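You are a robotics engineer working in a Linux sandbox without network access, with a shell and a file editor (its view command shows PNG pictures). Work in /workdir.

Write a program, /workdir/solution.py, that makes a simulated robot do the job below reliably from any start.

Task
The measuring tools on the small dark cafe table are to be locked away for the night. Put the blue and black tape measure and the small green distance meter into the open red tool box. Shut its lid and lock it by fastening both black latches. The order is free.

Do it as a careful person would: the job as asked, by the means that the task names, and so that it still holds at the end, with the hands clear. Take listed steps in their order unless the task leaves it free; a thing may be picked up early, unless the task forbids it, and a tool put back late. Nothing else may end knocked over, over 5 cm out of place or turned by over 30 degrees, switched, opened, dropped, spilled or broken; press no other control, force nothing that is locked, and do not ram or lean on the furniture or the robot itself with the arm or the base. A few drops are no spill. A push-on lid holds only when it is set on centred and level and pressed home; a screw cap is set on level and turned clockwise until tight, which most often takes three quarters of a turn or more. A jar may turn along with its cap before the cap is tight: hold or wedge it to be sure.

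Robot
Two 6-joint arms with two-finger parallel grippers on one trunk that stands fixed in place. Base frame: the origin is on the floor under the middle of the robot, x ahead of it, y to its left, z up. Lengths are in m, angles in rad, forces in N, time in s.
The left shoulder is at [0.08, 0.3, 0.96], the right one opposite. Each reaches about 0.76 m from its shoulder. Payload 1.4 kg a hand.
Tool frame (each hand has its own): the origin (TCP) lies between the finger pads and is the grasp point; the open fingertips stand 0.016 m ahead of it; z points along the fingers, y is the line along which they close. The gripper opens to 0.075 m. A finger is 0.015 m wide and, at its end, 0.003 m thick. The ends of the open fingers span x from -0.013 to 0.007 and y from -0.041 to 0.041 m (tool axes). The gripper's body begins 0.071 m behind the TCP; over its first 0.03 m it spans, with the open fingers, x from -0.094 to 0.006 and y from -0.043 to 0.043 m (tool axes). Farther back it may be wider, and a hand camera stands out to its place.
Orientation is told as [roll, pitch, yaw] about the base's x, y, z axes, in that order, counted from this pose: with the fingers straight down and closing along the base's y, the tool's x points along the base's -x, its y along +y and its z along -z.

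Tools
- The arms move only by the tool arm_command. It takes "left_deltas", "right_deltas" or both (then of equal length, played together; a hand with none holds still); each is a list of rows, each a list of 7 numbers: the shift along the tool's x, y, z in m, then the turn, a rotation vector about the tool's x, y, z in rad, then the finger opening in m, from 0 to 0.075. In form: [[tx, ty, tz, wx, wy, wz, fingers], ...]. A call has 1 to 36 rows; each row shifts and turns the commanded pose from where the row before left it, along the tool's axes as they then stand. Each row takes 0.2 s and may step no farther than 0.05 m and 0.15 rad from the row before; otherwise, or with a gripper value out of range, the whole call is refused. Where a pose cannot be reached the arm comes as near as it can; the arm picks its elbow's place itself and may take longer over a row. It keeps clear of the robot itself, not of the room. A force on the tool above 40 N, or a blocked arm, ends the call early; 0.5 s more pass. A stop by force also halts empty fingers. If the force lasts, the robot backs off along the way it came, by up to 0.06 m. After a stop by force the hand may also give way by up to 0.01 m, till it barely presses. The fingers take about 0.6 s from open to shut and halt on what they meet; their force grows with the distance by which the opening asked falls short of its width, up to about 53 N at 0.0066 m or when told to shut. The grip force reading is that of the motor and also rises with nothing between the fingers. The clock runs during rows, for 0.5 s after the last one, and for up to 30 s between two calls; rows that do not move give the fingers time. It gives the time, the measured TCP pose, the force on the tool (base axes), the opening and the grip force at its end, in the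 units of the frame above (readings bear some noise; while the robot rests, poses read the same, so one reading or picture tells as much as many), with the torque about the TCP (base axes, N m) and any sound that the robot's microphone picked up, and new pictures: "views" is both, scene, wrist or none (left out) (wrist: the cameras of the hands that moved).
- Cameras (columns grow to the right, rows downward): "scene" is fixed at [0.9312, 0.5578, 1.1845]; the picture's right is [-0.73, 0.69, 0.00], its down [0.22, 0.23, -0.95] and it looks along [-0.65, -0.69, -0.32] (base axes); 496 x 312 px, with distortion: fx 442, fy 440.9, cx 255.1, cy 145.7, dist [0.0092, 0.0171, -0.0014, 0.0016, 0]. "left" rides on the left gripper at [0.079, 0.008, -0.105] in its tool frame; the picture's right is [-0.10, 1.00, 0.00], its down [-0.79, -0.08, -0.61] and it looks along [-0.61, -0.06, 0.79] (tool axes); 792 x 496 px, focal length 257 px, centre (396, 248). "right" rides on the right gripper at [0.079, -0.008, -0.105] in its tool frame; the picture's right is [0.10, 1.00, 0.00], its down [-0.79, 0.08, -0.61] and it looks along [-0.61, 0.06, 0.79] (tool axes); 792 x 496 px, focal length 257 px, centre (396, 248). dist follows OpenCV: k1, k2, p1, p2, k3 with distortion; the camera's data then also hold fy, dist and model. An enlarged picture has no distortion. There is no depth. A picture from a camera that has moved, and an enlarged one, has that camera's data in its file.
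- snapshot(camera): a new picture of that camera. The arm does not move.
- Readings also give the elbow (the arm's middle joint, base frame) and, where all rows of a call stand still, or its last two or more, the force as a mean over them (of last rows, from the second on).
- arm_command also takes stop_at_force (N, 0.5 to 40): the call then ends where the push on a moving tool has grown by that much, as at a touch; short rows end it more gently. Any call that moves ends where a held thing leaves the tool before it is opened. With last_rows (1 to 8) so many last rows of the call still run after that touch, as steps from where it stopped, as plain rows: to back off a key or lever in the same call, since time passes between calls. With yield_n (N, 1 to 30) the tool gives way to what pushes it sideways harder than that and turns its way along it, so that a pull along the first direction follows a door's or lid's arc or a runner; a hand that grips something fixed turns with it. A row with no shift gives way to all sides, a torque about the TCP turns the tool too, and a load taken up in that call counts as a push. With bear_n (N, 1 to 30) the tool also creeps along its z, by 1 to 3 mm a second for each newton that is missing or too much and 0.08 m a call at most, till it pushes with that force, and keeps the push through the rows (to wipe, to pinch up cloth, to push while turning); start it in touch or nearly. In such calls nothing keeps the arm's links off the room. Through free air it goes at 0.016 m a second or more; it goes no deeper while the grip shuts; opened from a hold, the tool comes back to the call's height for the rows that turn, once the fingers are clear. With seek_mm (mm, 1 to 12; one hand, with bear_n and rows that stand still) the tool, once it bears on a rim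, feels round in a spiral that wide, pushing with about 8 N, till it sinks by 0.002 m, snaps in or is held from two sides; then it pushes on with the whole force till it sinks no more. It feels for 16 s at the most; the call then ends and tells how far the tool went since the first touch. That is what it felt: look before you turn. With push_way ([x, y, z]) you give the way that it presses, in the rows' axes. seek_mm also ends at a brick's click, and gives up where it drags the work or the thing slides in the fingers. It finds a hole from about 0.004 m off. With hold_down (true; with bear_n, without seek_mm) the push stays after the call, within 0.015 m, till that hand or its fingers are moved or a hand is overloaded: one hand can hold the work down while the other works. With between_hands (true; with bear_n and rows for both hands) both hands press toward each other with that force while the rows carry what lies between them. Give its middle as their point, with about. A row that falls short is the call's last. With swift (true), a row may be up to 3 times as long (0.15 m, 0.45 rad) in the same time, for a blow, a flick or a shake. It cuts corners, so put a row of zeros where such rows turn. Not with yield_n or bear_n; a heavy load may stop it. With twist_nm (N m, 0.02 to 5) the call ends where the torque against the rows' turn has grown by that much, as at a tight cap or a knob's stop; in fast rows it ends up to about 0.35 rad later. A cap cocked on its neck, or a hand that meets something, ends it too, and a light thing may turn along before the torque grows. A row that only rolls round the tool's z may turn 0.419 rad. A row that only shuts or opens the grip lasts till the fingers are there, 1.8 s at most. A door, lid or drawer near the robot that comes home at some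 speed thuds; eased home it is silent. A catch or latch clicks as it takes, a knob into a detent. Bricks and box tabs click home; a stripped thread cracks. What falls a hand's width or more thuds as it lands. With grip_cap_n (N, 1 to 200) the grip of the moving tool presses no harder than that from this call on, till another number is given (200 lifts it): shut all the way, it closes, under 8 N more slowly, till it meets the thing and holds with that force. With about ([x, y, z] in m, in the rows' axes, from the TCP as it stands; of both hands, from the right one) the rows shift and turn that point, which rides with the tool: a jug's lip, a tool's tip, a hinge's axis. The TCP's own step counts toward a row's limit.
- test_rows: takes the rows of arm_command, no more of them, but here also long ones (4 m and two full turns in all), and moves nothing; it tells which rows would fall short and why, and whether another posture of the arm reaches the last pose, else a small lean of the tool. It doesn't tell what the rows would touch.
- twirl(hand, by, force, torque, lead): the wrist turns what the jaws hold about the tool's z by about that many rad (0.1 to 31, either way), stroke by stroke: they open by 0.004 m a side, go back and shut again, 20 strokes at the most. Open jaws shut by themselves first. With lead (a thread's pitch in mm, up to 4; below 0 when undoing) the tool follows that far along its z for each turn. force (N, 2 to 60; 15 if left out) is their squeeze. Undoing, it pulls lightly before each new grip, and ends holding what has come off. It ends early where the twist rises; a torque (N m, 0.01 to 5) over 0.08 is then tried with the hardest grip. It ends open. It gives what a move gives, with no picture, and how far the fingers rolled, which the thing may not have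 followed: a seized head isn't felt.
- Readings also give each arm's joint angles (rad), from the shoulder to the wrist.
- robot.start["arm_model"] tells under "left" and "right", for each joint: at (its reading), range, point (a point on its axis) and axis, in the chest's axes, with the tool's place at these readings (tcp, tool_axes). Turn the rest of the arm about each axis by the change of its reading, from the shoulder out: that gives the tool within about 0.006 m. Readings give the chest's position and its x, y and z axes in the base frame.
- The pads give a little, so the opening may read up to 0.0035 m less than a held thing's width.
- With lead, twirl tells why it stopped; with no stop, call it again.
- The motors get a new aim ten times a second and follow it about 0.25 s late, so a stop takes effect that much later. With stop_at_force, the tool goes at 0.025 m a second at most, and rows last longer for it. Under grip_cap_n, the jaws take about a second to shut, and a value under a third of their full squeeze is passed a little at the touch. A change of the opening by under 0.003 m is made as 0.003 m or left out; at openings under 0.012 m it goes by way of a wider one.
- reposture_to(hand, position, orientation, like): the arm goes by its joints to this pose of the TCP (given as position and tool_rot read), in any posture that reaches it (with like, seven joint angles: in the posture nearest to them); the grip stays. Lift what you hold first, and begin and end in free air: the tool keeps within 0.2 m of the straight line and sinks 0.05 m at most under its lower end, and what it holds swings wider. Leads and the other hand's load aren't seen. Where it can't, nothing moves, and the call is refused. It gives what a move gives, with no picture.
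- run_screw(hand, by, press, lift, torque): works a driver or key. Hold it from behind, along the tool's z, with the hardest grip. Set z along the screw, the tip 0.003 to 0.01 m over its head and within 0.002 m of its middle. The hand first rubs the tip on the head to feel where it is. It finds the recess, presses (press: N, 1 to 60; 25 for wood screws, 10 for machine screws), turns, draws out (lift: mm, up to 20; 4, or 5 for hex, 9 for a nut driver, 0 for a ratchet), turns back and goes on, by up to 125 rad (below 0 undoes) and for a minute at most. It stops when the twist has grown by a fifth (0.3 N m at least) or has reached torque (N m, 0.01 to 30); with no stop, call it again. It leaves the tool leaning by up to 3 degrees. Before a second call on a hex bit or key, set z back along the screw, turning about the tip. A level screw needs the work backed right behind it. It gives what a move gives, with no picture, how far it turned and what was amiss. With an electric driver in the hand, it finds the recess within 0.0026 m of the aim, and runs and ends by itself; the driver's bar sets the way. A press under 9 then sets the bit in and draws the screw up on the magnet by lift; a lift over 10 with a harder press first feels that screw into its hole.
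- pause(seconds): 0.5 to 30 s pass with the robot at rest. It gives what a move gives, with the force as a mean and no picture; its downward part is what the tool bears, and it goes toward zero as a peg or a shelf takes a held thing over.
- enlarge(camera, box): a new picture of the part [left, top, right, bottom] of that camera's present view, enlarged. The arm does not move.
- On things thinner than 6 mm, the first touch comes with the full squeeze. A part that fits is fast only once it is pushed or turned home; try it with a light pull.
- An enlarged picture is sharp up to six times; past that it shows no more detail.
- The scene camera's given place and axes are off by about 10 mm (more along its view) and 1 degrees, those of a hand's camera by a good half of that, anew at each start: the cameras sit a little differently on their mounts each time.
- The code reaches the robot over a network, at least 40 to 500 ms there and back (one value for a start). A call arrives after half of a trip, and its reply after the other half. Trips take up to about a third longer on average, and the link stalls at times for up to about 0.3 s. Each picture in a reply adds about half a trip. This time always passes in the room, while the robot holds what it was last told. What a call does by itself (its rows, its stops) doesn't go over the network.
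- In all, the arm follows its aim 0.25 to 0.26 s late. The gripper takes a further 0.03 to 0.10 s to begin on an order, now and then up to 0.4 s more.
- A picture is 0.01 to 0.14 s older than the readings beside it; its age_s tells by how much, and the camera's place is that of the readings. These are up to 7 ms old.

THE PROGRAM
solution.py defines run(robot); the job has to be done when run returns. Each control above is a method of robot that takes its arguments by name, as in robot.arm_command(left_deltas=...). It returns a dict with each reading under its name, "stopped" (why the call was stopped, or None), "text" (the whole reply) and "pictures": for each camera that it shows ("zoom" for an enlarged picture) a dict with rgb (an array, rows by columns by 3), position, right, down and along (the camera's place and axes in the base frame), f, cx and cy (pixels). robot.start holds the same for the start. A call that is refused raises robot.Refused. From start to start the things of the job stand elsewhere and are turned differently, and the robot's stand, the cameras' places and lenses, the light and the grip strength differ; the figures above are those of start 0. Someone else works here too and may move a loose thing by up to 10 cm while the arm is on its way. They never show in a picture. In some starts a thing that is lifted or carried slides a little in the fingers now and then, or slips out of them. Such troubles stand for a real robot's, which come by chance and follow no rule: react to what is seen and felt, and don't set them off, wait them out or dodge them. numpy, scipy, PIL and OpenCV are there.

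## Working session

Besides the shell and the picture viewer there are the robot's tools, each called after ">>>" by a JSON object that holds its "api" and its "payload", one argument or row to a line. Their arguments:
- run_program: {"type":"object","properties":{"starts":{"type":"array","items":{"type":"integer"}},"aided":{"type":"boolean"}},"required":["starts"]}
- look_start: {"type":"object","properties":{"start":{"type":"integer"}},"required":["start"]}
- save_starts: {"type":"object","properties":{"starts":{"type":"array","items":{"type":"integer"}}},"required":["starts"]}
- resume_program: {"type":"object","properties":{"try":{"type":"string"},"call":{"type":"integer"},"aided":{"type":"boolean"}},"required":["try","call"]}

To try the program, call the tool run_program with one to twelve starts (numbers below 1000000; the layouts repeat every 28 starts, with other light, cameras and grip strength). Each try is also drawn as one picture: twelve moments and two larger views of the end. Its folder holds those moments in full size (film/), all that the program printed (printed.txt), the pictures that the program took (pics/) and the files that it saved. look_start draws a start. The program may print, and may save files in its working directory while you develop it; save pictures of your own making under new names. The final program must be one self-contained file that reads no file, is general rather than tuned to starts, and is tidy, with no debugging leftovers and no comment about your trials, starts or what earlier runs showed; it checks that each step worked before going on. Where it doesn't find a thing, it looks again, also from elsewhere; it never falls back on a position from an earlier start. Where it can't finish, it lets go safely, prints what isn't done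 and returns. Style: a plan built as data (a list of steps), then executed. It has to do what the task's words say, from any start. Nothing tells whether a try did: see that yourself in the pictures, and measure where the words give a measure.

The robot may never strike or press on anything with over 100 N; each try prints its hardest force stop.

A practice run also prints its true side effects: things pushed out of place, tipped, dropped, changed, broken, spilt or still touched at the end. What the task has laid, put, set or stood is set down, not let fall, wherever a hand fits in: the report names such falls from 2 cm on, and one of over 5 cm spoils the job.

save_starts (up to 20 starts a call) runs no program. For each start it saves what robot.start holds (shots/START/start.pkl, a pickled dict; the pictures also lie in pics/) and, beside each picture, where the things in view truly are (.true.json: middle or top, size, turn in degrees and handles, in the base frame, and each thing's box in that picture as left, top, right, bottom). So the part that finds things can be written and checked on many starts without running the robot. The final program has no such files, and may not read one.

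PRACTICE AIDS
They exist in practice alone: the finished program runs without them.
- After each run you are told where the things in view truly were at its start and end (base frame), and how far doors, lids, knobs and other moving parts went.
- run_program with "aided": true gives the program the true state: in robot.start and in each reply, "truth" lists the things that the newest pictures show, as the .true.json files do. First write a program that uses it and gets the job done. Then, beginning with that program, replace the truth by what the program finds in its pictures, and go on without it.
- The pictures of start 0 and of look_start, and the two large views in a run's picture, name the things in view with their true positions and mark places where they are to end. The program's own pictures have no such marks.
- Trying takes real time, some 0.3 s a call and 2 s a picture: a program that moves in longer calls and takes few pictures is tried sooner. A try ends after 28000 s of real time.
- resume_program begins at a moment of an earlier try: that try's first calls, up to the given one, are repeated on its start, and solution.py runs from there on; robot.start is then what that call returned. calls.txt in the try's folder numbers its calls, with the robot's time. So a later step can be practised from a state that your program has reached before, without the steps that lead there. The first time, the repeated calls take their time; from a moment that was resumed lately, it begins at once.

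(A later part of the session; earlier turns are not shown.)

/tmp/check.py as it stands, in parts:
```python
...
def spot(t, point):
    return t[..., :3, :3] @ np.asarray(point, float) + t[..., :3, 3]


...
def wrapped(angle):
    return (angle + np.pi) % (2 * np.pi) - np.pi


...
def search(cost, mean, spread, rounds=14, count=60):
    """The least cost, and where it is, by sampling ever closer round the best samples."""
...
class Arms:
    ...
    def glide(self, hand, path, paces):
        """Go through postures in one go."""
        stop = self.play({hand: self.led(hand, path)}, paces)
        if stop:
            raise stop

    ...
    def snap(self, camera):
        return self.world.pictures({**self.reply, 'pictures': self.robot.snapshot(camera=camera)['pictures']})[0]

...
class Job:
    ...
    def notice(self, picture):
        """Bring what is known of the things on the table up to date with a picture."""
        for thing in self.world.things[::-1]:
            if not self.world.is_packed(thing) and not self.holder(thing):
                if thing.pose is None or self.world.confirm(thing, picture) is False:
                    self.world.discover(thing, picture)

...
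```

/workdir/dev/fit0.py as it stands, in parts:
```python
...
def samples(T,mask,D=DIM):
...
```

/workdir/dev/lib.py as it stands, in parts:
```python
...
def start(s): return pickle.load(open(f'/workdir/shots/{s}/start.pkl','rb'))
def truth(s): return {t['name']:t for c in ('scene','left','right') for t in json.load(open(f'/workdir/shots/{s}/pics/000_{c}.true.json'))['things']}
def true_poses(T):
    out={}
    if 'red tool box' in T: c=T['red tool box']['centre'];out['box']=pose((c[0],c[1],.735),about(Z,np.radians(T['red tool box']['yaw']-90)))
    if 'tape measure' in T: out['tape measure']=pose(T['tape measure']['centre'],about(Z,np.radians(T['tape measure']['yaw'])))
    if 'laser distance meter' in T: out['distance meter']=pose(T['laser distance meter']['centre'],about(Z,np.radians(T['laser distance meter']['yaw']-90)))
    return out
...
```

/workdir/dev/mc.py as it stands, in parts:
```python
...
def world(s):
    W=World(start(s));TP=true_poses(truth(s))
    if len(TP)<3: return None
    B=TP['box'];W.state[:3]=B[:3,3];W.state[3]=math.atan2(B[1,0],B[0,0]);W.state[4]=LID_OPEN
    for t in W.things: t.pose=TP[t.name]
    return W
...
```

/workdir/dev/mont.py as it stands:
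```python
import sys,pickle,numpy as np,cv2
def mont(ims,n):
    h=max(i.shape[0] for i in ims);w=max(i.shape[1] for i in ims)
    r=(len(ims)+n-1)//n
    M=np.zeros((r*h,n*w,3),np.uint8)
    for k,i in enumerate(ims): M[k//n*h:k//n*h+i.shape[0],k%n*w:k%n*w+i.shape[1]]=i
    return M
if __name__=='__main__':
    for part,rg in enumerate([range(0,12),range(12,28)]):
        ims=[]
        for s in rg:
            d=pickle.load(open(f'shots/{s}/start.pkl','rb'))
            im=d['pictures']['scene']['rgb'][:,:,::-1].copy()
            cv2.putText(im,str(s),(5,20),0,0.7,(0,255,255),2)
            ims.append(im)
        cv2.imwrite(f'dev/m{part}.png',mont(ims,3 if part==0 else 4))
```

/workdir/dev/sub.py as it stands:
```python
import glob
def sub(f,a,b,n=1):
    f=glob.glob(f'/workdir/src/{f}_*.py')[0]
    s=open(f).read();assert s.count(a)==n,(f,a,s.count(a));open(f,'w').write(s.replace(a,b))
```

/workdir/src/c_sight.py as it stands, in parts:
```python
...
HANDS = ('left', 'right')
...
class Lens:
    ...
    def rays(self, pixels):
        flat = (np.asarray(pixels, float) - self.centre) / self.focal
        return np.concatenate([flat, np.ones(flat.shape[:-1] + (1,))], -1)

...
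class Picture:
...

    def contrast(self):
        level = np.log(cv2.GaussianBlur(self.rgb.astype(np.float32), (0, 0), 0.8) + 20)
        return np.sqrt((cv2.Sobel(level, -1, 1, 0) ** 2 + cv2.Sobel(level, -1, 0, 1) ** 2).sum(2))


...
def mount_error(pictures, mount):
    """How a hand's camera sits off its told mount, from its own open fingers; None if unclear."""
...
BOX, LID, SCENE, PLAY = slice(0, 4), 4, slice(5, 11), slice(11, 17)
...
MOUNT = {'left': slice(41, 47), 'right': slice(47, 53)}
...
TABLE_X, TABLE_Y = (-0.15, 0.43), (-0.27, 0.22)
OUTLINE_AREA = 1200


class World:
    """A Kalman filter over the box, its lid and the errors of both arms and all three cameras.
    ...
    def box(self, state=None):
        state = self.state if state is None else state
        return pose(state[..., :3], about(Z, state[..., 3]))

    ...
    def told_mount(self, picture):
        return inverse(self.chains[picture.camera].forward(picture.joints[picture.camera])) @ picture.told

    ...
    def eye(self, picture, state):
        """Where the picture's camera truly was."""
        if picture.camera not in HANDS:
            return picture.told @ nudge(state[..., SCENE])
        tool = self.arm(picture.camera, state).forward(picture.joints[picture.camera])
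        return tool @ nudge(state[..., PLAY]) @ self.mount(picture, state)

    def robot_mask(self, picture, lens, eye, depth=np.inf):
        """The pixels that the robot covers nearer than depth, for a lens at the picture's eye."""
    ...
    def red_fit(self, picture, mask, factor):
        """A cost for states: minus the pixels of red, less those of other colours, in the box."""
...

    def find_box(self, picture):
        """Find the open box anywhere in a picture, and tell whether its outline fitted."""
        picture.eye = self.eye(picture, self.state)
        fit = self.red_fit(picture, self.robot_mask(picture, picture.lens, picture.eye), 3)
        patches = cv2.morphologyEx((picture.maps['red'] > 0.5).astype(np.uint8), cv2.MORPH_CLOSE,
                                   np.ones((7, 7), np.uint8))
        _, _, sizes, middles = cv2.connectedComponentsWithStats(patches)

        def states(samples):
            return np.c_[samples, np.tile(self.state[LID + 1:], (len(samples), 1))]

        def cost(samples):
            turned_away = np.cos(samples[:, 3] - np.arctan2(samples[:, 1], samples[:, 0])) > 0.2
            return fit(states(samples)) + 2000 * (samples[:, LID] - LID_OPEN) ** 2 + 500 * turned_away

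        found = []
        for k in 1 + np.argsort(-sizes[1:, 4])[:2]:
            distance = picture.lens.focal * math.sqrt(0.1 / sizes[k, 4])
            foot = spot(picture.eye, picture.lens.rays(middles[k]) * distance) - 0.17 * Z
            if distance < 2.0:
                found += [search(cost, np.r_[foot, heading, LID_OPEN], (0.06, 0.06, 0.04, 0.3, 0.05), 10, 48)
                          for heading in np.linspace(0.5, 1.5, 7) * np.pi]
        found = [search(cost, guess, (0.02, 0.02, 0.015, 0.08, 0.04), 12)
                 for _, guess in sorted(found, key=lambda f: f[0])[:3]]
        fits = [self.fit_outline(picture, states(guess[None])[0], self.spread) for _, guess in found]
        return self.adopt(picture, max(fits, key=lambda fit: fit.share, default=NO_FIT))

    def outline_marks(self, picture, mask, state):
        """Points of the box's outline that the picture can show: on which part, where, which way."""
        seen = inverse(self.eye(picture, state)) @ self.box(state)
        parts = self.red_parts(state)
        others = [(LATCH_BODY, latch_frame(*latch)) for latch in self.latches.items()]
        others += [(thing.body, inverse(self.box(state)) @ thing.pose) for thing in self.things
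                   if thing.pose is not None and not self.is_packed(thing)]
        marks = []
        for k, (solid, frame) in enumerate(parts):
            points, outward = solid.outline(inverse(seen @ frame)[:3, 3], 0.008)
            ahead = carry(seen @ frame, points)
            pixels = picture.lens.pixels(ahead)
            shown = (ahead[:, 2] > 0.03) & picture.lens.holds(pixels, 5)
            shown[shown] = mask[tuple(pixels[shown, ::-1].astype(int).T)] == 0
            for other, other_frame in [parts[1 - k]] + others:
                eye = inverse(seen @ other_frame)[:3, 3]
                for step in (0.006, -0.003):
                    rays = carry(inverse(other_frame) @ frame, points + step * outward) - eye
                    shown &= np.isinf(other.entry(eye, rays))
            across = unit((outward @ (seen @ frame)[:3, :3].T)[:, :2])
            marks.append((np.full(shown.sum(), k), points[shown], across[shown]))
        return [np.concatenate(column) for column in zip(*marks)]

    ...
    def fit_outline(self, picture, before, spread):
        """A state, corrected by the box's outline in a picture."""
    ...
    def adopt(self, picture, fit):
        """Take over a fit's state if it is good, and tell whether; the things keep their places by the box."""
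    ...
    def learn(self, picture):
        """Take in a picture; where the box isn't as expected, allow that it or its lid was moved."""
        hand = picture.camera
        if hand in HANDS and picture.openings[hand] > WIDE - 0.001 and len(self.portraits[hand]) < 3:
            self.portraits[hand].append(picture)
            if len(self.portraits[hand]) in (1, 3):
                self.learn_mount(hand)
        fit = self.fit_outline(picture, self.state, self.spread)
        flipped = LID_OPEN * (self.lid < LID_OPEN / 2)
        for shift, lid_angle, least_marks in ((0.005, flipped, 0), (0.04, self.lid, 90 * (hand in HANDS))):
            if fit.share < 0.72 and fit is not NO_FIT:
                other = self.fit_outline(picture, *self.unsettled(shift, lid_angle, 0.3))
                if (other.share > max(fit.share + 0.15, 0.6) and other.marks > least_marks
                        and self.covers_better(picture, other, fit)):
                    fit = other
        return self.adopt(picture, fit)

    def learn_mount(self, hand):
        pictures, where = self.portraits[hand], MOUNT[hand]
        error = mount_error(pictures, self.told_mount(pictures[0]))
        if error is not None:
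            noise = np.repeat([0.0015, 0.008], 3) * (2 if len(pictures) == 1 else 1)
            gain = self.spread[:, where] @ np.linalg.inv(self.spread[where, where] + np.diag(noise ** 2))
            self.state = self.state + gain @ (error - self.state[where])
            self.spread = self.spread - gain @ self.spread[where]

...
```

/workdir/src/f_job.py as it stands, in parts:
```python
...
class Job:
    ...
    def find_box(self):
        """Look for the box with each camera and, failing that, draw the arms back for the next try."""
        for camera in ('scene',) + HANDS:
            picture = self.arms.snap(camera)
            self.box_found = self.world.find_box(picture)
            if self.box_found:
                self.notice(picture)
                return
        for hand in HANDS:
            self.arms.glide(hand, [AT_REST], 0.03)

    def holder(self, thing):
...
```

```bash
cd /workdir && cp -r src dev/src_before_joint && cd dev && python3 - <<'EOF'
from sub import sub
src=open('/workdir/src/c_sight.py').read()
a=src.index('    def find_box(self, picture):');b=src.index('    def outline_marks(')
sub('c',src[a:b],'''    def find_box(self, pictures):
        """Find the open box anew, anywhere in some pictures; tell whether its outline fits in two of them."""
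        self.state, self.spread = np.zeros_like(self.state), np.diag(self.first_doubt ** 2)
        self.portraits = {hand: [] for hand in HANDS}
        fits, feet = [], []
        for picture in pictures:
            picture.eye = self.eye(picture, self.state)
            mask = self.robot_mask(picture, picture.lens, picture.eye)
            fits.append(self.red_fit(picture, mask, picture.lens.shape[1] // 130))
            feet += [middle - 0.13 * Z for middle in picture.red_patches(BOX_SHOWN_AREA)[:2]]

        def states(samples):
            return np.c_[samples, np.zeros((len(samples), len(self.state) - LID - 1))]

        def cost(samples):
            turned_away = np.cos(samples[:, 3] - np.arctan2(samples[:, 1], samples[:, 0])) > 0.2
            uncovered = sum(fit(states(samples)) for fit in fits)
            return uncovered + 4000 * (samples[:, LID] - LID_OPEN) ** 2 + 1000 * turned_away

        guesses = [np.r_[foot, heading, LID_OPEN] for foot in feet for heading in np.linspace(0.5, 1.5, 5) * np.pi]
        for spread, rounds, count, keep in (((0.08, 0.08, 0.06, 0.3, 0.03), 4, 30, 6),
                                            ((0.04, 0.04, 0.03, 0.2, 0.03), 8, 36, 2),
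                                            ((0.02, 0.02, 0.015, 0.08, 0.03), 8, 48, 1)):
            found = sorted((search(cost, guess, spread, rounds, count) for guess in guesses), key=lambda f: f[0])
            guesses = [guess for _, guess in found[:keep]]
        if not guesses:
            return False
        self.state = states(np.array(guesses))[0]
        for picture in pictures:
            self.learn_mount(picture)
            self.adopt(picture, self.fit_outline(picture, self.state, self.spread))
        return sum(picture.fitted for picture in pictures) >= 2

''')
sub('c','''    def contrast(self):''','''    def red_patches(self, area):
        """Where the large patches of red lie if each truly has that area; the largest first."""
        patches = cv2.morphologyEx((self.maps['red'] > 0.5).astype(np.uint8), cv2.MORPH_CLOSE,
                                   np.ones((7, 7), np.uint8))
        _, _, sizes, middles = cv2.connectedComponentsWithStats(patches)
        depths = self.lens.focal * np.sqrt(area / sizes[1:, 4])
        return [spot(self.eye, self.lens.rays(middles[k + 1]) * depths[k])
                for k in np.argsort(depths) if depths[k] < 1.8]

    def contrast(self):''')
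sub('c','OUTLINE_AREA = 1200\n','OUTLINE_AREA = 1200\nBOX_SHOWN_AREA = 0.07\n')
sub('c','''        hand = picture.camera
        if hand in HANDS and picture.openings[hand] > WIDE - 0.001 and len(self.portraits[hand]) < 3:
            self.portraits[hand].append(picture)
            if len(self.portraits[hand]) in (1, 3):
                self.learn_mount(hand)
        fit = self.fit_outline(picture, self.state, self.spread)
        flipped = LID_OPEN * (self.lid < LID_OPEN / 2)
        for shift, lid_angle, least_marks in ((0.005, flipped, 0), (0.04, self.lid, 90 * (hand in HANDS))):
''','''        self.learn_mount(picture)
        fit = self.fit_outline(picture, self.state, self.spread)
        flipped, on_hand = LID_OPEN * (self.lid < LID_OPEN / 2), picture.camera in HANDS
        for shift, lid_angle, least_marks in ((0.005, flipped, 0), (0.04, self.lid, 90 * on_hand)):
''')
sub('c','''    def learn_mount(self, hand):
        pictures, where = self.portraits[hand], MOUNT[hand]
        error = mount_error(pictures, self.told_mount(pictures[0]))
''','''    def learn_mount(self, picture):
        """Correct a hand camera's mount by its first picture of the open fingers, and by its first three."""
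        hand = picture.camera
        if hand not in HANDS or picture.openings[hand] < WIDE - 0.001 or len(self.portraits[hand]) == 3:
            return
        pictures, where = self.portraits[hand], MOUNT[hand]
        pictures.append(picture)
        error = None if len(pictures) == 2 else mount_error(pictures, self.told_mount(pictures[0]))
''')
sub('f','''        """Look for the box with each camera and, failing that, draw the arms back for the next try."""
        for camera in ('scene',) + HANDS:
            picture = self.arms.snap(camera)
            self.box_found = self.world.find_box(picture)
            if self.box_found:
                self.notice(picture)
                return
        for hand in HANDS:
            self.arms.glide(hand, [AT_REST], 0.03)
''','''        """Look for the box with all cameras and, failing that, draw the arms back for the next try."""
        pictures = [self.arms.snap(camera) for camera in HANDS[::-1] + ('scene',)]
        self.box_found = self.world.find_box(pictures)
        if self.box_found:
            self.notice(pictures[-1])
            return
        for hand in HANDS:
            self.arms.glide(hand, [AT_REST], 0.03)
''')
EOF
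cd /workdir && cat > dev/q12.py <<'EOF'
exec(open('/workdir/dev/lib.py').read())
a=sys.argv[1:]
SS=[x for t in a for x in (range(*map(int,t.split(':'))) if ':' in t else [int(t)])]
for s in SS:
    S=start(s);TP=true_poses(truth(s));B=TP['box'];r=f'{s} '
    W=World(S);P={p.camera:p for p in W.pictures(S)};PP=[P[c] for c in('right','left','scene')]
    fits=[];ad=W.adopt;first=[]
    W.adopt=lambda p,f:(fits.append(f),first.append(W.state.copy()),ad(p,f))[2]
    t=time.time();ok=W.find_box(PP);t=time.time()-t
    E=lambda st:'e %4.0f %4.0f'%(np.linalg.norm((W.box(st)-B)[:3,3])*1000,np.degrees(wrapped(st[3]-math.atan2(B[1,0],B[0,0]))))
    r+=f'{int(ok)} first {E(first[0])} end {E(W.state)} '
    for p,f in zip(PP,fits): r+=f'| {p.camera[0]} {int(p.fitted)} {f.share:.2f} {f.marks:3d} {f.surprise:4.1f} '
    print(r,f'{t:.1f}s',flush=True)
EOF
export OMP_NUM_THREADS=1 OPENBLAS_NUM_THREADS=1; (python3 dev/q12.py 515 518 545 568 576 500:507 > /tmp/a.txt &  python3 dev/q12.py 581 587 608 531 591 507:514 > /tmp/b.txt; wait); cat /tmp/a.txt /tmp/b.txt
```

```text
515 1 first e   11   -4 end e    7    2 | r 1 0.91  65  0.6 | l 1 0.83  35 16.3 | s 0 0.44 228 32.4  2.0s
518 1 first e    8   -4 end e    6   -1 | r 1 0.91  66  0.7 | l 1 0.90  87  0.8 | s 1 0.71 211  3.4  1.7s
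545 1 first e   17   -4 end e    7   -0 | r 1 0.91  64  4.1 | l 0 0.49  35  1.2 | s 1 0.72  95  3.5  1.7s
568 1 first e   14    1 end e   10    0 | r 1 0.86  44  2.6 | l 1 0.67  64  4.5 | s 1 0.79 213  7.4  1.5s
576 1 first e   16   -5 end e    5   -0 | r 1 0.91  66  1.1 | l 1 0.91  87  1.4 | s 0 0.46 245 28.5  1.8s
500 1 first e   10   -2 end e   12   -0 | r 1 0.83  36  0.4 | l 1 0.93  83  2.7 | s 1 0.75 208 10.3  1.6s
501 1 first e   17   -1 end e    8    0 | r 1 0.89  61  0.2 | l 1 0.87  83  2.3 | s 1 0.83 133  2.1  1.7s
502 1 first e   15    1 end e    6   -1 | r 1 0.88  48  1.9 | l 1 0.84  38  1.4 | s 1 0.65 225  2.3  1.7s
503 1 first e   21    1 end e   10    0 | r 1 0.86  78  2.1 | l 1 0.79  28  0.2 | s 1 0.79 219  4.6  1.6s
504 1 first e   12   -0 end e    5   -0 | r 1 0.91  67  1.5 | l 1 0.93  85  5.6 | s 1 0.94 144  2.7  1.6s
505 1 first e   20   -1 end e    9   -0 | r 1 0.90  62  1.1 | l 1 0.93  88  5.1 | s 1 0.81 218  5.1  1.6s
506 1 first e   15   -3 end e   14    0 | r 1 0.79  58  3.6 | l 1 0.63  43  2.2 | s 1 0.82 212  2.7  1.6s
581 1 first e   12    1 end e    6   -1 | r 1 0.91  69  1.3 | l 1 0.93  87  4.7 | s 0 0.33 240 21.2  2.0s
587 1 first e   15    4 end e   11   -1 | r 1 0.84  76  3.1 | l 1 0.85  40  1.3 | s 0 0.51 228  7.3  1.7s
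608 1 first e   10    3 end e    7    1 | r 1 0.90  61  0.6 | l 1 0.85  41  1.9 | s 0 0.00 227 49.0  1.8s
531 1 first e   11    3 end e   14   -1 | r 1 0.83  78  2.2 | l 1 0.81  31  0.3 | s 1 0.62 131  3.1  1.5s
591 1 first e    6    0 end e   10   -0 | r 1 0.81  64  1.2 | l 1 0.92  79  4.8 | s 1 0.84  70  1.7  1.9s
507 1 first e   13    1 end e    4   -0 | r 1 0.80  66  2.1 | l 1 0.93  83  3.8 | s 1 0.87 124  2.4  1.7s
508 1 first e   17    2 end e    8    0 | r 1 0.90  58  0.5 | l 1 0.86  43  3.3 | s 1 0.91 116  0.6  1.8s
509 1 first e   14    2 end e    7    0 | r 1 0.86  74  0.9 | l 0 0.48  29  1.6 | s 1 0.88 113  1.7  1.7s
510 1 first e   13   -0 end e    4    0 | r 1 0.81  72  0.7 | l 1 0.91  77  1.9 | s 1 0.79 219  1.9  1.7s
511 1 first e   12    2 end e    7   -0 | r 1 0.88  48  0.2 | l 1 0.83  36  0.4 | s 1 0.84 221  1.3  1.5s
512 1 first e   26   -2 end e   13    1 | r 1 0.84  45  2.2 | l 1 0.77  90  2.6 | s 1 0.86 214  5.0  1.5s
513 1 first e   14    6 end e   11    1 | r 1 0.88  51  2.3 | l 1 0.83  36  1.7 | s 1 0.74 224  2.3  1.5s
```

```bash
cd /workdir && export OMP_NUM_THREADS=1 OPENBLAS_NUM_THREADS=1; (python3 dev/q12.py 0:28 500:556 > /tmp/a.txt &  python3 dev/q12.py 556:640 > /tmp/b.txt; wait); cat /tmp/a.txt /tmp/b.txt > /tmp/all.txt; wc -l /tmp/all.txt; echo NOTFOUND; awk '$2==0' /tmp/all.txt; echo BIG; awk '$5>35 || $6>8 || $6<-8 || $9>20 || $10>2 || $10<-2' /tmp/all.txt; echo TWO; grep -E '\| [rls] 0' /tmp/all.txt
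```

```text
168 /tmp/all.txt
NOTFOUND
BIG
635 1 first e   25    4 end e   21   -1 | r 1 0.71  68  2.5 | l 1 0.82  34  2.5 | s 1 0.89  64  5.1  1.7s
TWO
5 1 first e   13    0 end e    9    0 | r 1 0.84  76  0.7 | l 0 0.44  27  1.0 | s 1 0.72 214  1.8  1.7s
18 1 first e   14    0 end e    9   -0 | r 1 0.82  73  0.9 | l 0 0.48  33  3.6 | s 1 0.88 145  1.4  1.7s
509 1 first e   13    2 end e    7    0 | r 1 0.86  74  0.9 | l 0 0.48  29  1.6 | s 1 0.86 113  1.7  1.6s
515 1 first e   14   -3 end e    7    2 | r 1 0.91  65  0.5 | l 1 0.83  35 16.2 | s 0 0.43 228 31.8  1.9s
517 1 first e   23   -3 end e   10   -1 | r 1 0.88  51  4.7 | l 0 0.48  33  0.8 | s 1 0.87 132  3.3  1.8s
537 1 first e   14    3 end e    7    0 | r 1 0.84  74  0.9 | l 0 0.45  29  1.6 | s 1 0.80 214  2.2  1.6s
545 1 first e   16   -3 end e    6   -0 | r 1 0.91  64  4.0 | l 0 0.50  34  0.8 | s 1 0.69  98  3.6  1.6s
562 1 first e   31    2 end e    5    0 | r 1 0.86  44  3.0 | l 0 0.48  31  2.1 | s 1 0.87 127  8.9  1.8s
573 1 first e   25    1 end e    7   -1 | r 1 0.89  57  6.1 | l 0 0.53  36  0.8 | s 1 0.81 214  3.5  1.7s
576 1 first e   16   -4 end e    3   -1 | r 1 0.91  66  0.9 | l 1 0.93  82  2.1 | s 0 0.46 245 27.1  1.9s
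581 1 first e   12    1 end e   16    2 | r 1 0.91  69  1.3 | l 1 0.67  89  1.0 | s 0 0.51 229  3.4  1.8s
587 1 first e   13    4 end e   11   -1 | r 1 0.84  76  3.1 | l 1 0.85  40  0.8 | s 0 0.52 228  7.3  1.7s
590 1 first e   18   -8 end e    7   -0 | r 1 0.86  42  5.1 | l 0 0.47  30  1.6 | s 1 0.93 214  7.8  1.8s
601 1 first e   21    2 end e    9    1 | r 1 0.90  60  3.8 | l 0 0.50  34  0.6 | s 1 0.84 210  6.9  1.7s
608 1 first e   10    3 end e    7    1 | r 1 0.90  61  0.6 | l 1 0.85  41  1.9 | s 0 0.00 227 49.1  1.7s
618 1 first e   21   -7 end e   11    0 | r 1 0.87  47  4.0 | l 0 0.53  34  2.3 | s 1 0.87 215  5.1  1.6s
629 1 first e   30   -1 end e   13   -1 | r 1 0.85  59  5.7 | l 0 0.42  31  1.1 | s 1 0.89 148  2.2  1.6s
```

```bash
cd /workdir/dev && python3 - <<'EOF'
from sub import sub
sub('c','''        """Find the open box anew, anywhere in some pictures; tell whether its outline fits in two of them."""''','''        """Find the open box anew in some pictures; tell whether its outline fits in two, or closely in one."""''')
sub('c','''        fits, feet = [], []
''','''        covers, feet, agreement = [], [], 0.0
''')
sub('c','''            fits.append(self.red_fit(picture, mask, picture.lens.shape[1] // 130))''','''            covers.append(self.red_fit(picture, mask, picture.lens.shape[1] // 130))''')
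sub('c','''sum(fit(states(samples)) for fit in fits)''','''sum(cover(states(samples)) for cover in covers)''')
sub('c','''            self.adopt(picture, self.fit_outline(picture, self.state, self.spread))
        return sum(picture.fitted for picture in pictures) >= 2
''','''            fit = self.fit_outline(picture, self.state, self.spread)
            agreement += fit.share * self.adopt(picture, fit)
        return agreement > 0.75
''')
EOF
cd /workdir; export OMP_NUM_THREADS=1 OPENBLAS_NUM_THREADS=1; python3 dev/q12.py 515 531; cat solution.py; cat dev/sm.py; cat dev/t2.sh
```

```text
515 1 first e   11   -4 end e    7    2 | r 1 0.91  65  0.6 | l 1 0.83  35 16.3 | s 0 0.44 228 32.4  1.9s
531 1 first e   10    3 end e   13   -1 | r 1 0.83  78  2.2 | l 1 0.81  31  0.3 | s 1 0.60 128  3.2  1.7s
exec(open('/workdir/dev/lib.py').read());exec(open('/workdir/dev/wrap.py').read())
main=run;DROPS=0
def run(robot): logged_run(robot,main)
import sys,re,glob
import numpy as np
for d in sorted(glob.glob(f'/workdir/runs/{sys.argv[1]}*'),key=lambda d:int(d.split('start')[1])):
    try: L=open(d+'/trace.txt').read().split('\n')
    except FileNotFoundError: continue
    out=[];sv='';k='';lat=[];ge=[];plans=[]
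    for l in L:
        m=re.match(r'#(\d+)',l);k=m.group(1) if m else k;l=re.sub(' +',' ',l).strip()
        if l.startswith('latch'):
            n=re.findall(r'-?[\d.]+',l.split('[')[1]);lat.append(f"{'' if 'True' in l else '?'}{float(n[2]):.1f}/{l.split()[-1]}")
        elif l.startswith('plan_'): plans.append(l[5]+l[6]+l.split()[1]+(l.split()[4][0]+('>' if 'None' not in l else '') if 'transfer' in l else ''))
        elif l.startswith(('PRINT','Trace','File','MOVED')) and 'Both tools' not in l or 'Error' in l: out.append(f'#{k} {l[:110]}')
        elif l.startswith('#') and re.search('stopped|reach|heard: (?!click|thud <shut_lid)',l): out.append(re.sub(r' p\[.*?\]','',l)[:170])
        elif l.startswith(('confirm','discover')):
            e=re.search(r'err \[(.*?)\] (-?\d+)',l);big=e and (np.abs(np.array(e.group(1).split(),float)).max()>6 or abs(int(e.group(2)))>6)
            if int(k or 0)>2 and(big and ' True' in l or l.startswith('discover') and ' True' in l and int(k)>8): out.append(f'#{k} {l[:100]}')
        if 'survey' in l and ' look ' in l: sv+=l.split()[2][0] if 'True' in l else l.split()[2][0].upper()
        e=re.search(r' e\[(.*?)\]',l)
        if e: ge.append(np.abs(np.array(e.group(1).split(),float)).max())
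    print(d.split('/')[-1],'calls',k,L[-2],sv,' '.join(plans),'| latch',' '.join(lat),'| maxe',max(ge,default=0))
    for o in out[:int(sys.argv[2]) if len(sys.argv)>2 else 10]: print('    ',o)
# t2.sh RUN FROM TO
sed -e 's/  */ /g' -e 's/ box \[.*//' runs/$1/trace.txt | awk -v a=$2 -v b=$3 '/^#/{k=substr($1,2)+0} k>=a&&k<b' | cut -c1-${4:-125}
```

>>> {"api": "run_program", "payload": {
  "starts": [531,545,591,515,608,581],
  "aided": true
}}

```text
start 531: the program ran to its end; ended at 236 s after 115 calls; force stops 0; side effects: none; picture: runs/038_start531/film.png
truly, at the start (base frame, m): tape measure middle [0.313, 0.12, 0.768], turned -125.0 degrees; laser distance meter middle [0.424, 0.054, 0.749], turned 30.0 degrees; red tool box lid middle [0.65, -0.198, 1.009], turned to 78.0 degrees (shut 0.0, open 100.0); red tool box first latch middle [0.512, 0.042, 0.863], turned to 80.0 degrees (shut 0.0, open 80.0); red tool box second latch middle [0.411, -0.06, 0.863], turned to 80.0 degrees (shut 0.0, open 80.0); red tool box middle [0.566, -0.113, 0.81], turned -135.0 degrees; work glove middle [0.65, 0.265, 0.764]; measure key middle [0.431, 0.041, 0.768], slid to -0.0 (shut 0.0, open 0.004); work glove middle [0.728, 0.344, 0.764]; chipboard offcut middle [0.767, 0.244, 0.743], turned 137.0 degrees; open screw box middle [0.751, 0.128, 0.809], turned 135.0 degrees
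truly, at the end (base frame, m): tape measure middle [0.596, -0.062, 0.774], turned -45.0 degrees; laser distance meter middle [0.557, -0.145, 0.755], turned 44.0 degrees; red tool box lid middle [0.565, -0.113, 0.911], turned to -0.0 degrees (shut 0.0, open 100.0); red tool box first latch middle [0.526, 0.029, 0.885], turned to 0.0 degrees (shut 0.0, open 80.0); red tool box second latch middle [0.424, -0.073, 0.885], turned to 0.1 degrees (shut 0.0, open 80.0)
truly, parts that move: red tool box lid turns from 0 (shut) to 100 (open) degrees: 78 at the start, -0 to 78 on the way, -0 at the end; red tool box first latch turns from 0 (shut) to 80 (open) degrees: 80 at the start, 0 to 80 on the way, 0 at the end; red tool box second latch turns from 0 (shut) to 80 (open) degrees: 80 at the start, 0.1 to 80 on the way, 0.1 at the end; measure key slides from 0 (shut) to 4 (open) mm: -0 at the start, -0 to -0 on the way, -0 at the end
Both tools are in the box, its lid is shut and both latches are fastened.

start 545: the program ran to its end; ended at 255 s after 118 calls; force stops 0; side effects: none; picture: runs/038_start545/film.png
truly, at the start (base frame, m): tape measure middle [0.391, 0.036, 0.768], turned -4.0 degrees; laser distance meter middle [0.353, 0.128, 0.749], turned -52.0 degrees; red tool box lid middle [0.615, -0.162, 1.009], turned to 77.9 degrees (shut 0.0, open 100.0); red tool box first latch middle [0.477, 0.077, 0.863], turned to 80.0 degrees (shut 0.0, open 80.0); red tool box second latch middle [0.375, -0.024, 0.863], turned to 80.0 degrees (shut 0.0, open 80.0); measure key middle [0.341, 0.119, 0.768], slid to -0.0 (shut 0.0, open 0.004); work glove middle [0.614, 0.3, 0.764]; red tool box middle [0.53, -0.078, 0.81], turned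 -135.0 degrees; work glove middle [0.692, 0.379, 0.764]; open screw box middle [0.715, 0.164, 0.809], turned 135.0 degrees; chipboard offcut middle [0.732, 0.279, 0.743], turned 137.0 degrees; masking tape roll middle [0.806, -0.396, 0.888], turned 135.0 degrees; masking tape roll middle [0.806, -0.396, 0.924], turned 135.0 degrees; open screw box middle [0.82, 0.242, 0.804], turned -130.0 degrees; crumpled cloth middle [0.723, -0.595, 0.902], turned 165.0 degrees
truly, at the end (base frame, m): tape measure middle [0.536, -0.131, 0.774], turned -62.0 degrees; laser distance meter middle [0.54, -0.026, 0.755], turned 133.0 degrees; red tool box lid middle [0.53, -0.077, 0.911], turned to -0.0 degrees (shut 0.0, open 100.0); red tool box first latch middle [0.49, 0.064, 0.885], turned to 0.0 degrees (shut 0.0, open 80.0); red tool box second latch middle [0.389, -0.038, 0.885], turned to 0.0 degrees (shut 0.0, open 80.0); black flask middle [0.507, -0.709, 1.015], turned 135.0 degrees
truly, parts that move: red tool box lid turns from 0 (shut) to 100 (open) degrees: 77.9 at the start, -0 to 77.9 on the way, -0 at the end; red tool box first latch turns from 0 (shut) to 80 (open) degrees: 80 at the start, -0 to 80 on the way, 0 at the end; red tool box second latch turns from 0 (shut) to 80 (open) degrees: 80 at the start, -0 to 80 on the way, 0 at the end; measure key slides from 0 (shut) to 4 (open) mm: -0 at the start, -0 to -0 on the way, -0 at the end
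Both tools are in the box, its lid is shut and both latches are fastened.

start 591: the program ran to its end; ended at 284 s after 116 calls; force stops 0; side effects: none; picture: runs/038_start591/film.png
truly, at the start (base frame, m): tape measure middle [0.343, 0.064, 0.768], turned 92.0 degrees; laser distance meter middle [0.26, 0.006, 0.749], turned 61.0 degrees; red tool box lid middle [0.58, -0.198, 1.009], turned to 78.0 degrees (shut 0.0, open 100.0); red tool box first latch middle [0.442, 0.042, 0.863], turned to 80.0 degrees (shut 0.0, open 80.0); red tool box second latch middle [0.34, -0.06, 0.863], turned to 80.0 degrees (shut 0.0, open 80.0); work glove middle [0.579, 0.265, 0.764]; red tool box middle [0.495, -0.113, 0.81], turned -135.0 degrees; work glove middle [0.657, 0.344, 0.764]; measure key middle [0.273, -0.002, 0.768], slid to -0.0 (shut 0.0, open 0.004); chipboard offcut middle [0.697, 0.244, 0.743], turned 137.0 degrees; open screw box middle [0.68, 0.128, 0.809], turned 135.0 degrees; open screw box middle [0.784, 0.207, 0.804], turned -130.0 degrees
truly, at the end (base frame, m): tape measure middle [0.555, -0.102, 0.774], turned 137.0 degrees; laser distance meter middle [0.488, -0.132, 0.755], turned -135.0 degrees; red tool box lid middle [0.496, -0.115, 0.911], turned to -0.0 degrees (shut 0.0, open 100.0); red tool box first latch middle [0.454, 0.026, 0.885], turned to 0.0 degrees (shut 0.0, open 80.0); red tool box second latch middle [0.354, -0.077, 0.885], turned to 0.0 degrees (shut 0.0, open 80.0); black flask middle [0.472, -0.745, 1.015], turned 135.0 degrees; work glove middle [0.579, 0.265, 0.764]; red tool box middle [0.496, -0.115, 0.81], turned -134.0 degrees
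truly, parts that move: red tool box lid turns from 0 (shut) to 100 (open) degrees: 78 at the start, -0 to 78 on the way, -0 at the end; red tool box first latch turns from 0 (shut) to 80 (open) degrees: 80 at the start, 0 to 80 on the way, 0 at the end; red tool box second latch turns from 0 (shut) to 80 (open) degrees: 80 at the start, -0 to 80 on the way, 0 at the end; measure key slides from 0 (shut) to 4 (open) mm: -0 at the start, -0 to -0 on the way, -0 at the end
Both tools are in the box, its lid is shut and both latches are fastened.

start 515: the program ran to its end; ended at 249 s after 117 calls; force stops 0; side effects: none; picture: runs/038_start515/film.png
truly, at the start (base frame, m): tape measure middle [0.349, 0.063, 0.768], turned 114.0 degrees; laser distance meter middle [0.422, 0.158, 0.749], turned -62.0 degrees; red tool box lid middle [0.615, -0.162, 1.009], turned to 78.0 degrees (shut 0.0, open 100.0); red tool box first latch middle [0.477, 0.077, 0.863], turned to 80.0 degrees (shut 0.0, open 80.0); red tool box second latch middle [0.375, -0.024, 0.863], turned to 80.0 degrees (shut 0.0, open 80.0); measure key middle [0.409, 0.151, 0.768], slid to -0.0 (shut 0.0, open 0.004); work glove middle [0.614, 0.3, 0.764]; red tool box middle [0.53, -0.078, 0.81], turned -135.0 degrees; work glove middle [0.692, 0.379, 0.764]; open screw box middle [0.715, 0.164, 0.809], turned 135.0 degrees; chipboard offcut middle [0.732, 0.279, 0.743], turned 137.0 degrees; masking tape roll middle [0.806, -0.396, 0.888], turned 135.0 degrees; masking tape roll middle [0.806, -0.396, 0.924], turned 135.0 degrees; open screw box middle [0.82, 0.242, 0.804], turned -130.0 degrees; crumpled cloth middle [0.723, -0.595, 0.902], turned 165.0 degrees
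truly, at the end (base frame, m): tape measure middle [0.533, -0.137, 0.774], turned 115.0 degrees; red tool box lid middle [0.53, -0.077, 0.911], turned to -0.0 degrees (shut 0.0, open 100.0); red tool box first latch middle [0.49, 0.064, 0.885], turned to 0.0 degrees (shut 0.0, open 80.0); red tool box second latch middle [0.389, -0.038, 0.885], turned to 0.1 degrees (shut 0.0, open 80.0); black flask middle [0.507, -0.709, 1.015], turned 135.0 degrees
truly, parts that move: red tool box lid turns from 0 (shut) to 100 (open) degrees: 78 at the start, -0 to 78 on the way, -0 at the end; red tool box first latch turns from 0 (shut) to 80 (open) degrees: 80 at the start, 0 to 80 on the way, 0 at the end; red tool box second latch turns from 0 (shut) to 80 (open) degrees: 80 at the start, 0.1 to 80 on the way, 0.1 at the end; measure key slides from 0 (shut) to 4 (open) mm: -0 at the start, -0 to -0 on the way, -0 at the end
Both tools are in the box, its lid is shut and both latches are fastened.

start 608: the program ran to its end; ended at 252 s after 120 calls; force stops 0; side effects: none; picture: runs/038_start608/film.png
truly, at the start (base frame, m): tape measure middle [0.338, 0.062, 0.768], turned 16.0 degrees; laser distance meter middle [0.397, 0.17, 0.749], turned 105.0 degrees; red tool box lid middle [0.615, -0.162, 1.009], turned to 78.0 degrees (shut 0.0, open 100.0); red tool box first latch middle [0.477, 0.077, 0.863], turned to 80.0 degrees (shut 0.0, open 80.0); red tool box second latch middle [0.375, -0.024, 0.863], turned to 80.0 degrees (shut 0.0, open 80.0); measure key middle [0.412, 0.174, 0.768], slid to -0.0 (shut 0.0, open 0.004); work glove middle [0.614, 0.3, 0.764]; red tool box middle [0.53, -0.078, 0.81], turned -135.0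 degrees; work glove middle [0.692, 0.379, 0.764]; open screw box middle [0.715, 0.164, 0.809], turned 135.0 degrees; chipboard offcut middle [0.732, 0.279, 0.743], turned 137.0 degrees; masking tape roll middle [0.806, -0.396, 0.888], turned 135.0 degrees; masking tape roll middle [0.806, -0.396, 0.924], turned 135.0 degrees; open screw box middle [0.82, 0.242, 0.804], turned -130.0 degrees; black flask middle [0.507, -0.709, 1.015], turned 135.0 degrees; crumpled cloth middle [0.723, -0.595, 0.902], turned 165.0 degrees
truly, at the end (base frame, m): tape measure middle [0.596, -0.06, 0.774], turned 19.0 degrees; red tool box lid middle [0.53, -0.077, 0.911], turned to -0.0 degrees (shut 0.0, open 100.0); red tool box first latch middle [0.49, 0.064, 0.885], turned to 0.0 degrees (shut 0.0, open 80.0); red tool box second latch middle [0.389, -0.038, 0.885], turned to 0.0 degrees (shut 0.0, open 80.0); black flask middle [0.507, -0.709, 1.015], turned 135.0 degrees
truly, parts that move: red tool box lid turns from 0 (shut) to 100 (open) degrees: 78 at the start, -0 to 78 on the way, -0 at the end; red tool box first latch turns from 0 (shut) to 80 (open) degrees: 80 at the start, -0 to 80 on the way, 0 at the end; red tool box second latch turns from 0 (shut) to 80 (open) degrees: 80 at the start, 0 to 80 on the way, 0 at the end; measure key slides from 0 (shut) to 4 (open) mm: -0 at the start, -0 to -0 on the way, -0 at the end
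Both tools are in the box, its lid is shut and both latches are fastened.

start 581: the program ran to its end; ended at 259 s after 116 calls; force stops 0; side effects: none; picture: runs/038_start581/film.png
truly, at the start (base frame, m): tape measure middle [0.352, 0.066, 0.768], turned -97.0 degrees; laser distance meter middle [0.323, 0.161, 0.749], turned -51.0 degrees; red tool box lid middle [0.615, -0.162, 1.009], turned to 78.0 degrees (shut 0.0, open 100.0); red tool box first latch middle [0.477, 0.077, 0.863], turned to 80.0 degrees (shut 0.0, open 80.0); red tool box second latch middle [0.375, -0.024, 0.863], turned to 80.0 degrees (shut 0.0, open 80.0); measure key middle [0.311, 0.151, 0.768], slid to -0.0 (shut 0.0, open 0.004); work glove middle [0.614, 0.3, 0.764]; red tool box middle [0.53, -0.078, 0.81], turned -135.0 degrees; work glove middle [0.692, 0.379, 0.764]; open screw box middle [0.715, 0.164, 0.809], turned 135.0 degrees; chipboard offcut middle [0.732, 0.279, 0.743], turned 137.0 degrees; masking tape roll middle [0.806, -0.396, 0.924], turned 135.0 degrees; open screw box middle [0.82, 0.242, 0.804], turned -130.0 degrees; crumpled cloth middle [0.723, -0.595, 0.902], turned 165.0 degrees
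truly, at the end (base frame, m): tape measure middle [0.557, -0.033, 0.774], turned 45.0 degrees; red tool box lid middle [0.53, -0.077, 0.911], turned to -0.0 degrees (shut 0.0, open 100.0); red tool box first latch middle [0.49, 0.064, 0.885], turned to 0.0 degrees (shut 0.0, open 80.0); red tool box second latch middle [0.389, -0.038, 0.885], turned to 0.1 degrees (shut 0.0, open 80.0); black flask middle [0.507, -0.709, 1.015], turned 135.0 degrees
truly, parts that move: red tool box lid turns from 0 (shut) to 100 (open) degrees: 78 at the start, -0 to 78 on the way, -0 at the end; red tool box first latch turns from 0 (shut) to 80 (open) degrees: 80 at the start, 0 to 80 on the way, 0 at the end; red tool box second latch turns from 0 (shut) to 80 (open) degrees: 80 at the start, 0.1 to 80 on the way, 0.1 at the end; measure key slides from 0 (shut) to 4 (open) mm: -0 at the start, -0 to -0 on the way, -0 at the end
Both tools are in the box, its lid is shut and both latches are fastened.
```

```bash
cd /workdir && python3 dev/sm.py 038; for s in 515 608 581; do echo == $s; grep -E 'confirm d|discover d' runs/038_start$s/trace.txt | sed 's/  */ /g' | tail -4; done; cat dev/build.py
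```

```text
038_start515 calls 117 cpu 35 rss 274 lllrrr tr0.35l sh1.14 tr0.67r tr0.67r pa0.46 | latch 21.6/19.8 -2.1/0.1 2.2/0.1 18.5/14.0 3.1/0.1 1.6/0.1 | maxe 15.0
038_start531 calls 115 cpu 38 rss 267 lllrrr tr0.54r tr0.52r sh1.59 tr0.72r pa0.42 | latch 19.8/19.3 -3.5/0.1 2.5/0.1 18.3/14.3 -1.7/0.1 1.7/0.1 | maxe 15.0
038_start545 calls 118 cpu 37 rss 277 lllrrr tr0.36l sh1.18 tr0.86r tr0.64r pa0.38 | latch -2.2/0.1 -2.7/0.0 1.9/0.0 3.4/0.1 1.9/0.0 1.8/0.0 | maxe 15.0
038_start581 calls 116 cpu 35 rss 285 lllrrr tr0.40l sh1.01 tr0.46l pa0.42 | latch 17.7/15.4 -2.5/0.1 2.5/0.1 18.3/15.8 2.1/0.1 1.9/0.1 | maxe 10.0
     #23 confirm t left True [ 0.85 137.33] at [233. 17. 33.] up2 err [ 2. 9. -0.] 0
038_start591 calls 116 cpu 39 rss 267 lllrrRr tr0.48r tr0.48r sh1.51 tr1.08r pa0.43 | latch 9.7/12.5 -2.7/0.1 1.9/0.1 22.9/19.0 -2.0/0.0 2.2/0.0 | maxe 10.0
038_start608 calls 120 cpu 32 rss 284 lllrrRr tr0.20l sh0.94 tr0.69l pa0.61 | latch 20.1/17.4 -4.2/0.0 2.3/0.0 19.2/15.2 3.5/0.1 2.2/0.1 | maxe 8.0
== 515
 confirm d left True [ 0.91 3944.2 ] at [245. -89. 14.] up2 err [-2. 0. -0.] -0
 confirm d left True [ 0.91 3761.7 ] at [245. -89. 14.] up2 err [-2. 0. -0.] -0
 confirm d left True [ 0.94 3590.15] at [245. -91. 14.] up2 err [-1. 2. -0.] -1
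 confirm d left True [ 0.96 1856.88] at [ 20. -35. 20.] up2 err [-1. -1. 0.] 1
== 608
 confirm d left True [ 0.93 3875.69] at [269. -83. 14.] up2 err [1. 0. 0.] 0
 confirm d left True [ 0.93 3872.17] at [270. -81. 14.] up2 err [-1. -0. 0.] 0
 confirm d left True [ 0.93 3548.06] at [270. -82. 14.] up2 err [0. 1. 0.] -0
 confirm d left True [ 0.95 5870.44] at [ 31. -14. 20.] up2 err [-1. -2. 0.] -0
== 581
 confirm d left True [ 0.91 4071.09] at [316. -21. 13.] up2 err [-1. -1. -1.] 1
 confirm d left True [ 0.92 4088.33] at [315. -21. 13.] up2 err [-1. -1. -1.] 0
 confirm d left True [ 0.93 4103.13] at [315. -22. 13.] up2 err [-0. -1. -1.] -0
 confirm d left True [ 0.93 3082.02] at [-34. 44. 20.] up2 err [1. 0. 0.] 0
import glob,ast,re,collections,sys
s=''.join(l for f in sorted(glob.glob('/workdir/src/[a-g]_*.py')) for l in open(f) if 'picture.note =' not in l)
open(sys.argv[1] if len(sys.argv)>1 else '/workdir/dev/final.py','w').write(s)
tree=ast.parse(s);L=s.split('\n');print(len(L),'lines')
for i,l in enumerate(L):
    if len(l)>120 or l!=l.rstrip(): print('long',i+1,len(l),l.strip()[:60])
words=collections.Counter(re.findall(r'[A-Za-z_]\w*',s))
names=set()
for n in ast.walk(tree):
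    if isinstance(n,(ast.FunctionDef,ast.ClassDef)): names.add(n.name)
    if isinstance(n,ast.Name): names.add(n.id)
    if isinstance(n,ast.Attribute) and isinstance(n.ctx,ast.Store): names.add(n.attr)
    if isinstance(n,ast.alias): names.add(n.name.split('.')[-1])
print('once:',[n for n in names if words[n]==1 and n[:2]!='__' and n not in dir(__builtins__)])
loads={n.attr for n in ast.walk(tree) if isinstance(n,ast.Attribute) and isinstance(n.ctx,ast.Load)}
print('attrs never read:',{n.attr for n in ast.walk(tree) if isinstance(n,ast.Attribute) and isinstance(n.ctx,ast.Store)}-loads)
tops={n.name for n in tree.body if isinstance(n,(ast.FunctionDef,ast.ClassDef))}
for f in ast.walk(tree):
    if isinstance(f,ast.FunctionDef):
        st={n.id for n in ast.walk(f) if isinstance(n,ast.Name) and isinstance(n.ctx,ast.Store)}|{a.arg for a in f.args.args}
        ld={n.id for n in ast.walk(f) if isinstance(n,ast.Name) and isinstance(n.ctx,ast.Load)}
        if st-ld-{'_','self'}: print('unused in',f.name,st-ld-{'_','self'})
        if st&tops: print('shadows in',f.name,st&tops)
print('no docstring:',[f.name for f in ast.walk(tree) if isinstance(f,ast.FunctionDef) and not ast.get_docstring(f) and f.end_lineno-f.lineno>7 and f.name!='__init__'])
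```

```bash
cd /workdir && for s in 591 608; do grep 'look right' runs/038_start$s/trace.txt | head -4 | sed 's/  */ /g' | cut -c1-120; done; cp solution.py dev/solution_dev.py; python3 dev/build.py /workdir/solution.py && cp solution.py dev/final_v3.py; ls runs/037* -d | head -3; ls runs/038_start531 runs/038_start531/pics; head -c 1500 runs/038_start531/calls.txt
```

```text
#13 look right True [163. 0.86 2.62] box [ 485.77 -117.39 733.94] [135.07 78.49] <survey/look_from>
#15 look right True [127. 0.91 1.52] box [ 485.27 -117.34 733.8 ] [135.03 78.49] <survey/look_from>
#17 look right False [50. 0.68 1.87] box [ 485.27 -117.34 733.8 ] [135.03 78.49] <survey/look_from>
#19 look right True [113. 0.87 1.07] box [ 485.12 -117.34 733.61] [135.01 78.48] <survey/look_from>
#63 look right True [117. 0.79 1.11] box [530.87 -75.67 737.51] [135.15 78.02] <survey/look_from>
#65 look right True [107. 0.85 0.5 ] box [530.32 -75.3 737.14] [135.14 78.02] <survey/look_from>
#67 look right False [26. 0.69 0.22] box [530.32 -75.3 737.14] [135.14 78.02] <survey/look_from>
#69 look right True [107. 0.92 2.01] box [530.97 -74.86 736.5 ] [135.2 78. ] <survey/look_from>
2135 lines
once: ['run', 'numpy']
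attrs never read: set()
unused in paint_balls {'canvas'}
unused in wish {'q'}
unused in wish {'q'}
no docstring: ['cost']
runs/038_start531:
calls.txt
film
film.png
frames.pkl
log.pkl
ov
pics
printed.txt
solution.py
trace.txt

runs/038_start531/pics:
000_left.json
000_left.png
000_right.json
000_right.png
000_scene.json
000_scene.png
001_right.json
001_right.png
002_left.json
002_left.png
003_scene.json
003_scene.png
006_left.json
006_left.png
008_left.json
008_left.png
011_left.json
011_left.png
016_right.json
016_right.png
019_right.json
019_right.png
022_right.json
022_right.png
024_right.json
024_right.png
028_right.json
028_right.png
030_right.json
030_right.png
033_right.json
033_right.png
035_right.json
035_right.png
042_right.json
042_right.png
053_right.json
053_right.png
058_right.json
058_right.png
061_right.json
061_right.png
063_right.json
063_right.png
065_right.json
065_right.png
070_right.json
070_right.png
081_right.json
081_right.png
087_right.json
087_right.png
093_right.json
093_right.png
094_scene.json
094_scene.png
105_left.json
105_left.png
107_left.json
107_left.png
114_left.json
114_left.png
118_left.json
118_left.png
120_left.json
120_left.png
123_left.json
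123_left.png
129_left.json
129_left.png
135_left.json
135_left.png
1 0.1 s snapshot
2 0.3 s snapshot
3 0.5 s snapshot
4 5.7 s arm_command
5 5.8 s snapshot
6 9.0 s arm_command
7 9.1 s snapshot
8 14.6 s arm_command
9 14.7 s snapshot
10 30.4 s arm_command
11 31.6 s arm_command
12 34.6 s arm_command
13 34.8 s snapshot
14 37.6 s arm_command
15 37.8 s snapshot
16 43.0 s arm_command
17 43.2 s snapshot
18 47.8 s arm_command
19 47.9 s snapshot
20 49.2 s arm_command
21 51.3 s arm_command
22 51.4 s snapshot
23 53.3 s arm_command
24 53.4 s snapshot
25 54.9 s arm_command
26 55.0 s snapshot
27 56.7 s arm_command
28 56.8 s snapshot
29 58.1 s arm_command
30 59.6 s arm_command
31 63.7 s arm_command
32 69.7 s arm_command
33 69.8 s snapshot
34 71.7 s arm_command
35 73.5 s arm_command
36 77.3 s arm_command
37 79.3 s arm_command
38 80.3 s arm_command
39 83.7 s arm_command
40 86.4 s arm_command
41 87.8 s arm_command
42 87.9 s snapshot
43 92.0 s arm_command
44 93.0 s arm_command
45 96.7 s arm_command
46 96.8 s snapshot
47 98.6 s arm_command
48 98.7 s snapshot
49 100.2 s arm_command
50 100.3 s snapshot
51 101.8 s arm_command
52 102.0 s snapshot
53 103.8 s arm_command
54 105.8 s arm_command
55 110.9 s arm_command
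56 111.1 s snapshot
57 112.8 s arm_command
58 114.8 s arm_command
59 117.1 s arm_command
60 118.3 s arm_command
61 119.1 s arm_command
62 121.7 s arm_command
63 123.5 s arm_command
64 124.9 s arm_command
65 125.0 s snapshot
66 126.5 s arm_command
67 127.5 s arm_command
68 135.1 s arm_command
69 135.2 s snapshot
70 137.2 s arm_command
71 138.8 s arm_commandls: cannot access 'runs/037*': No such file or directory
```

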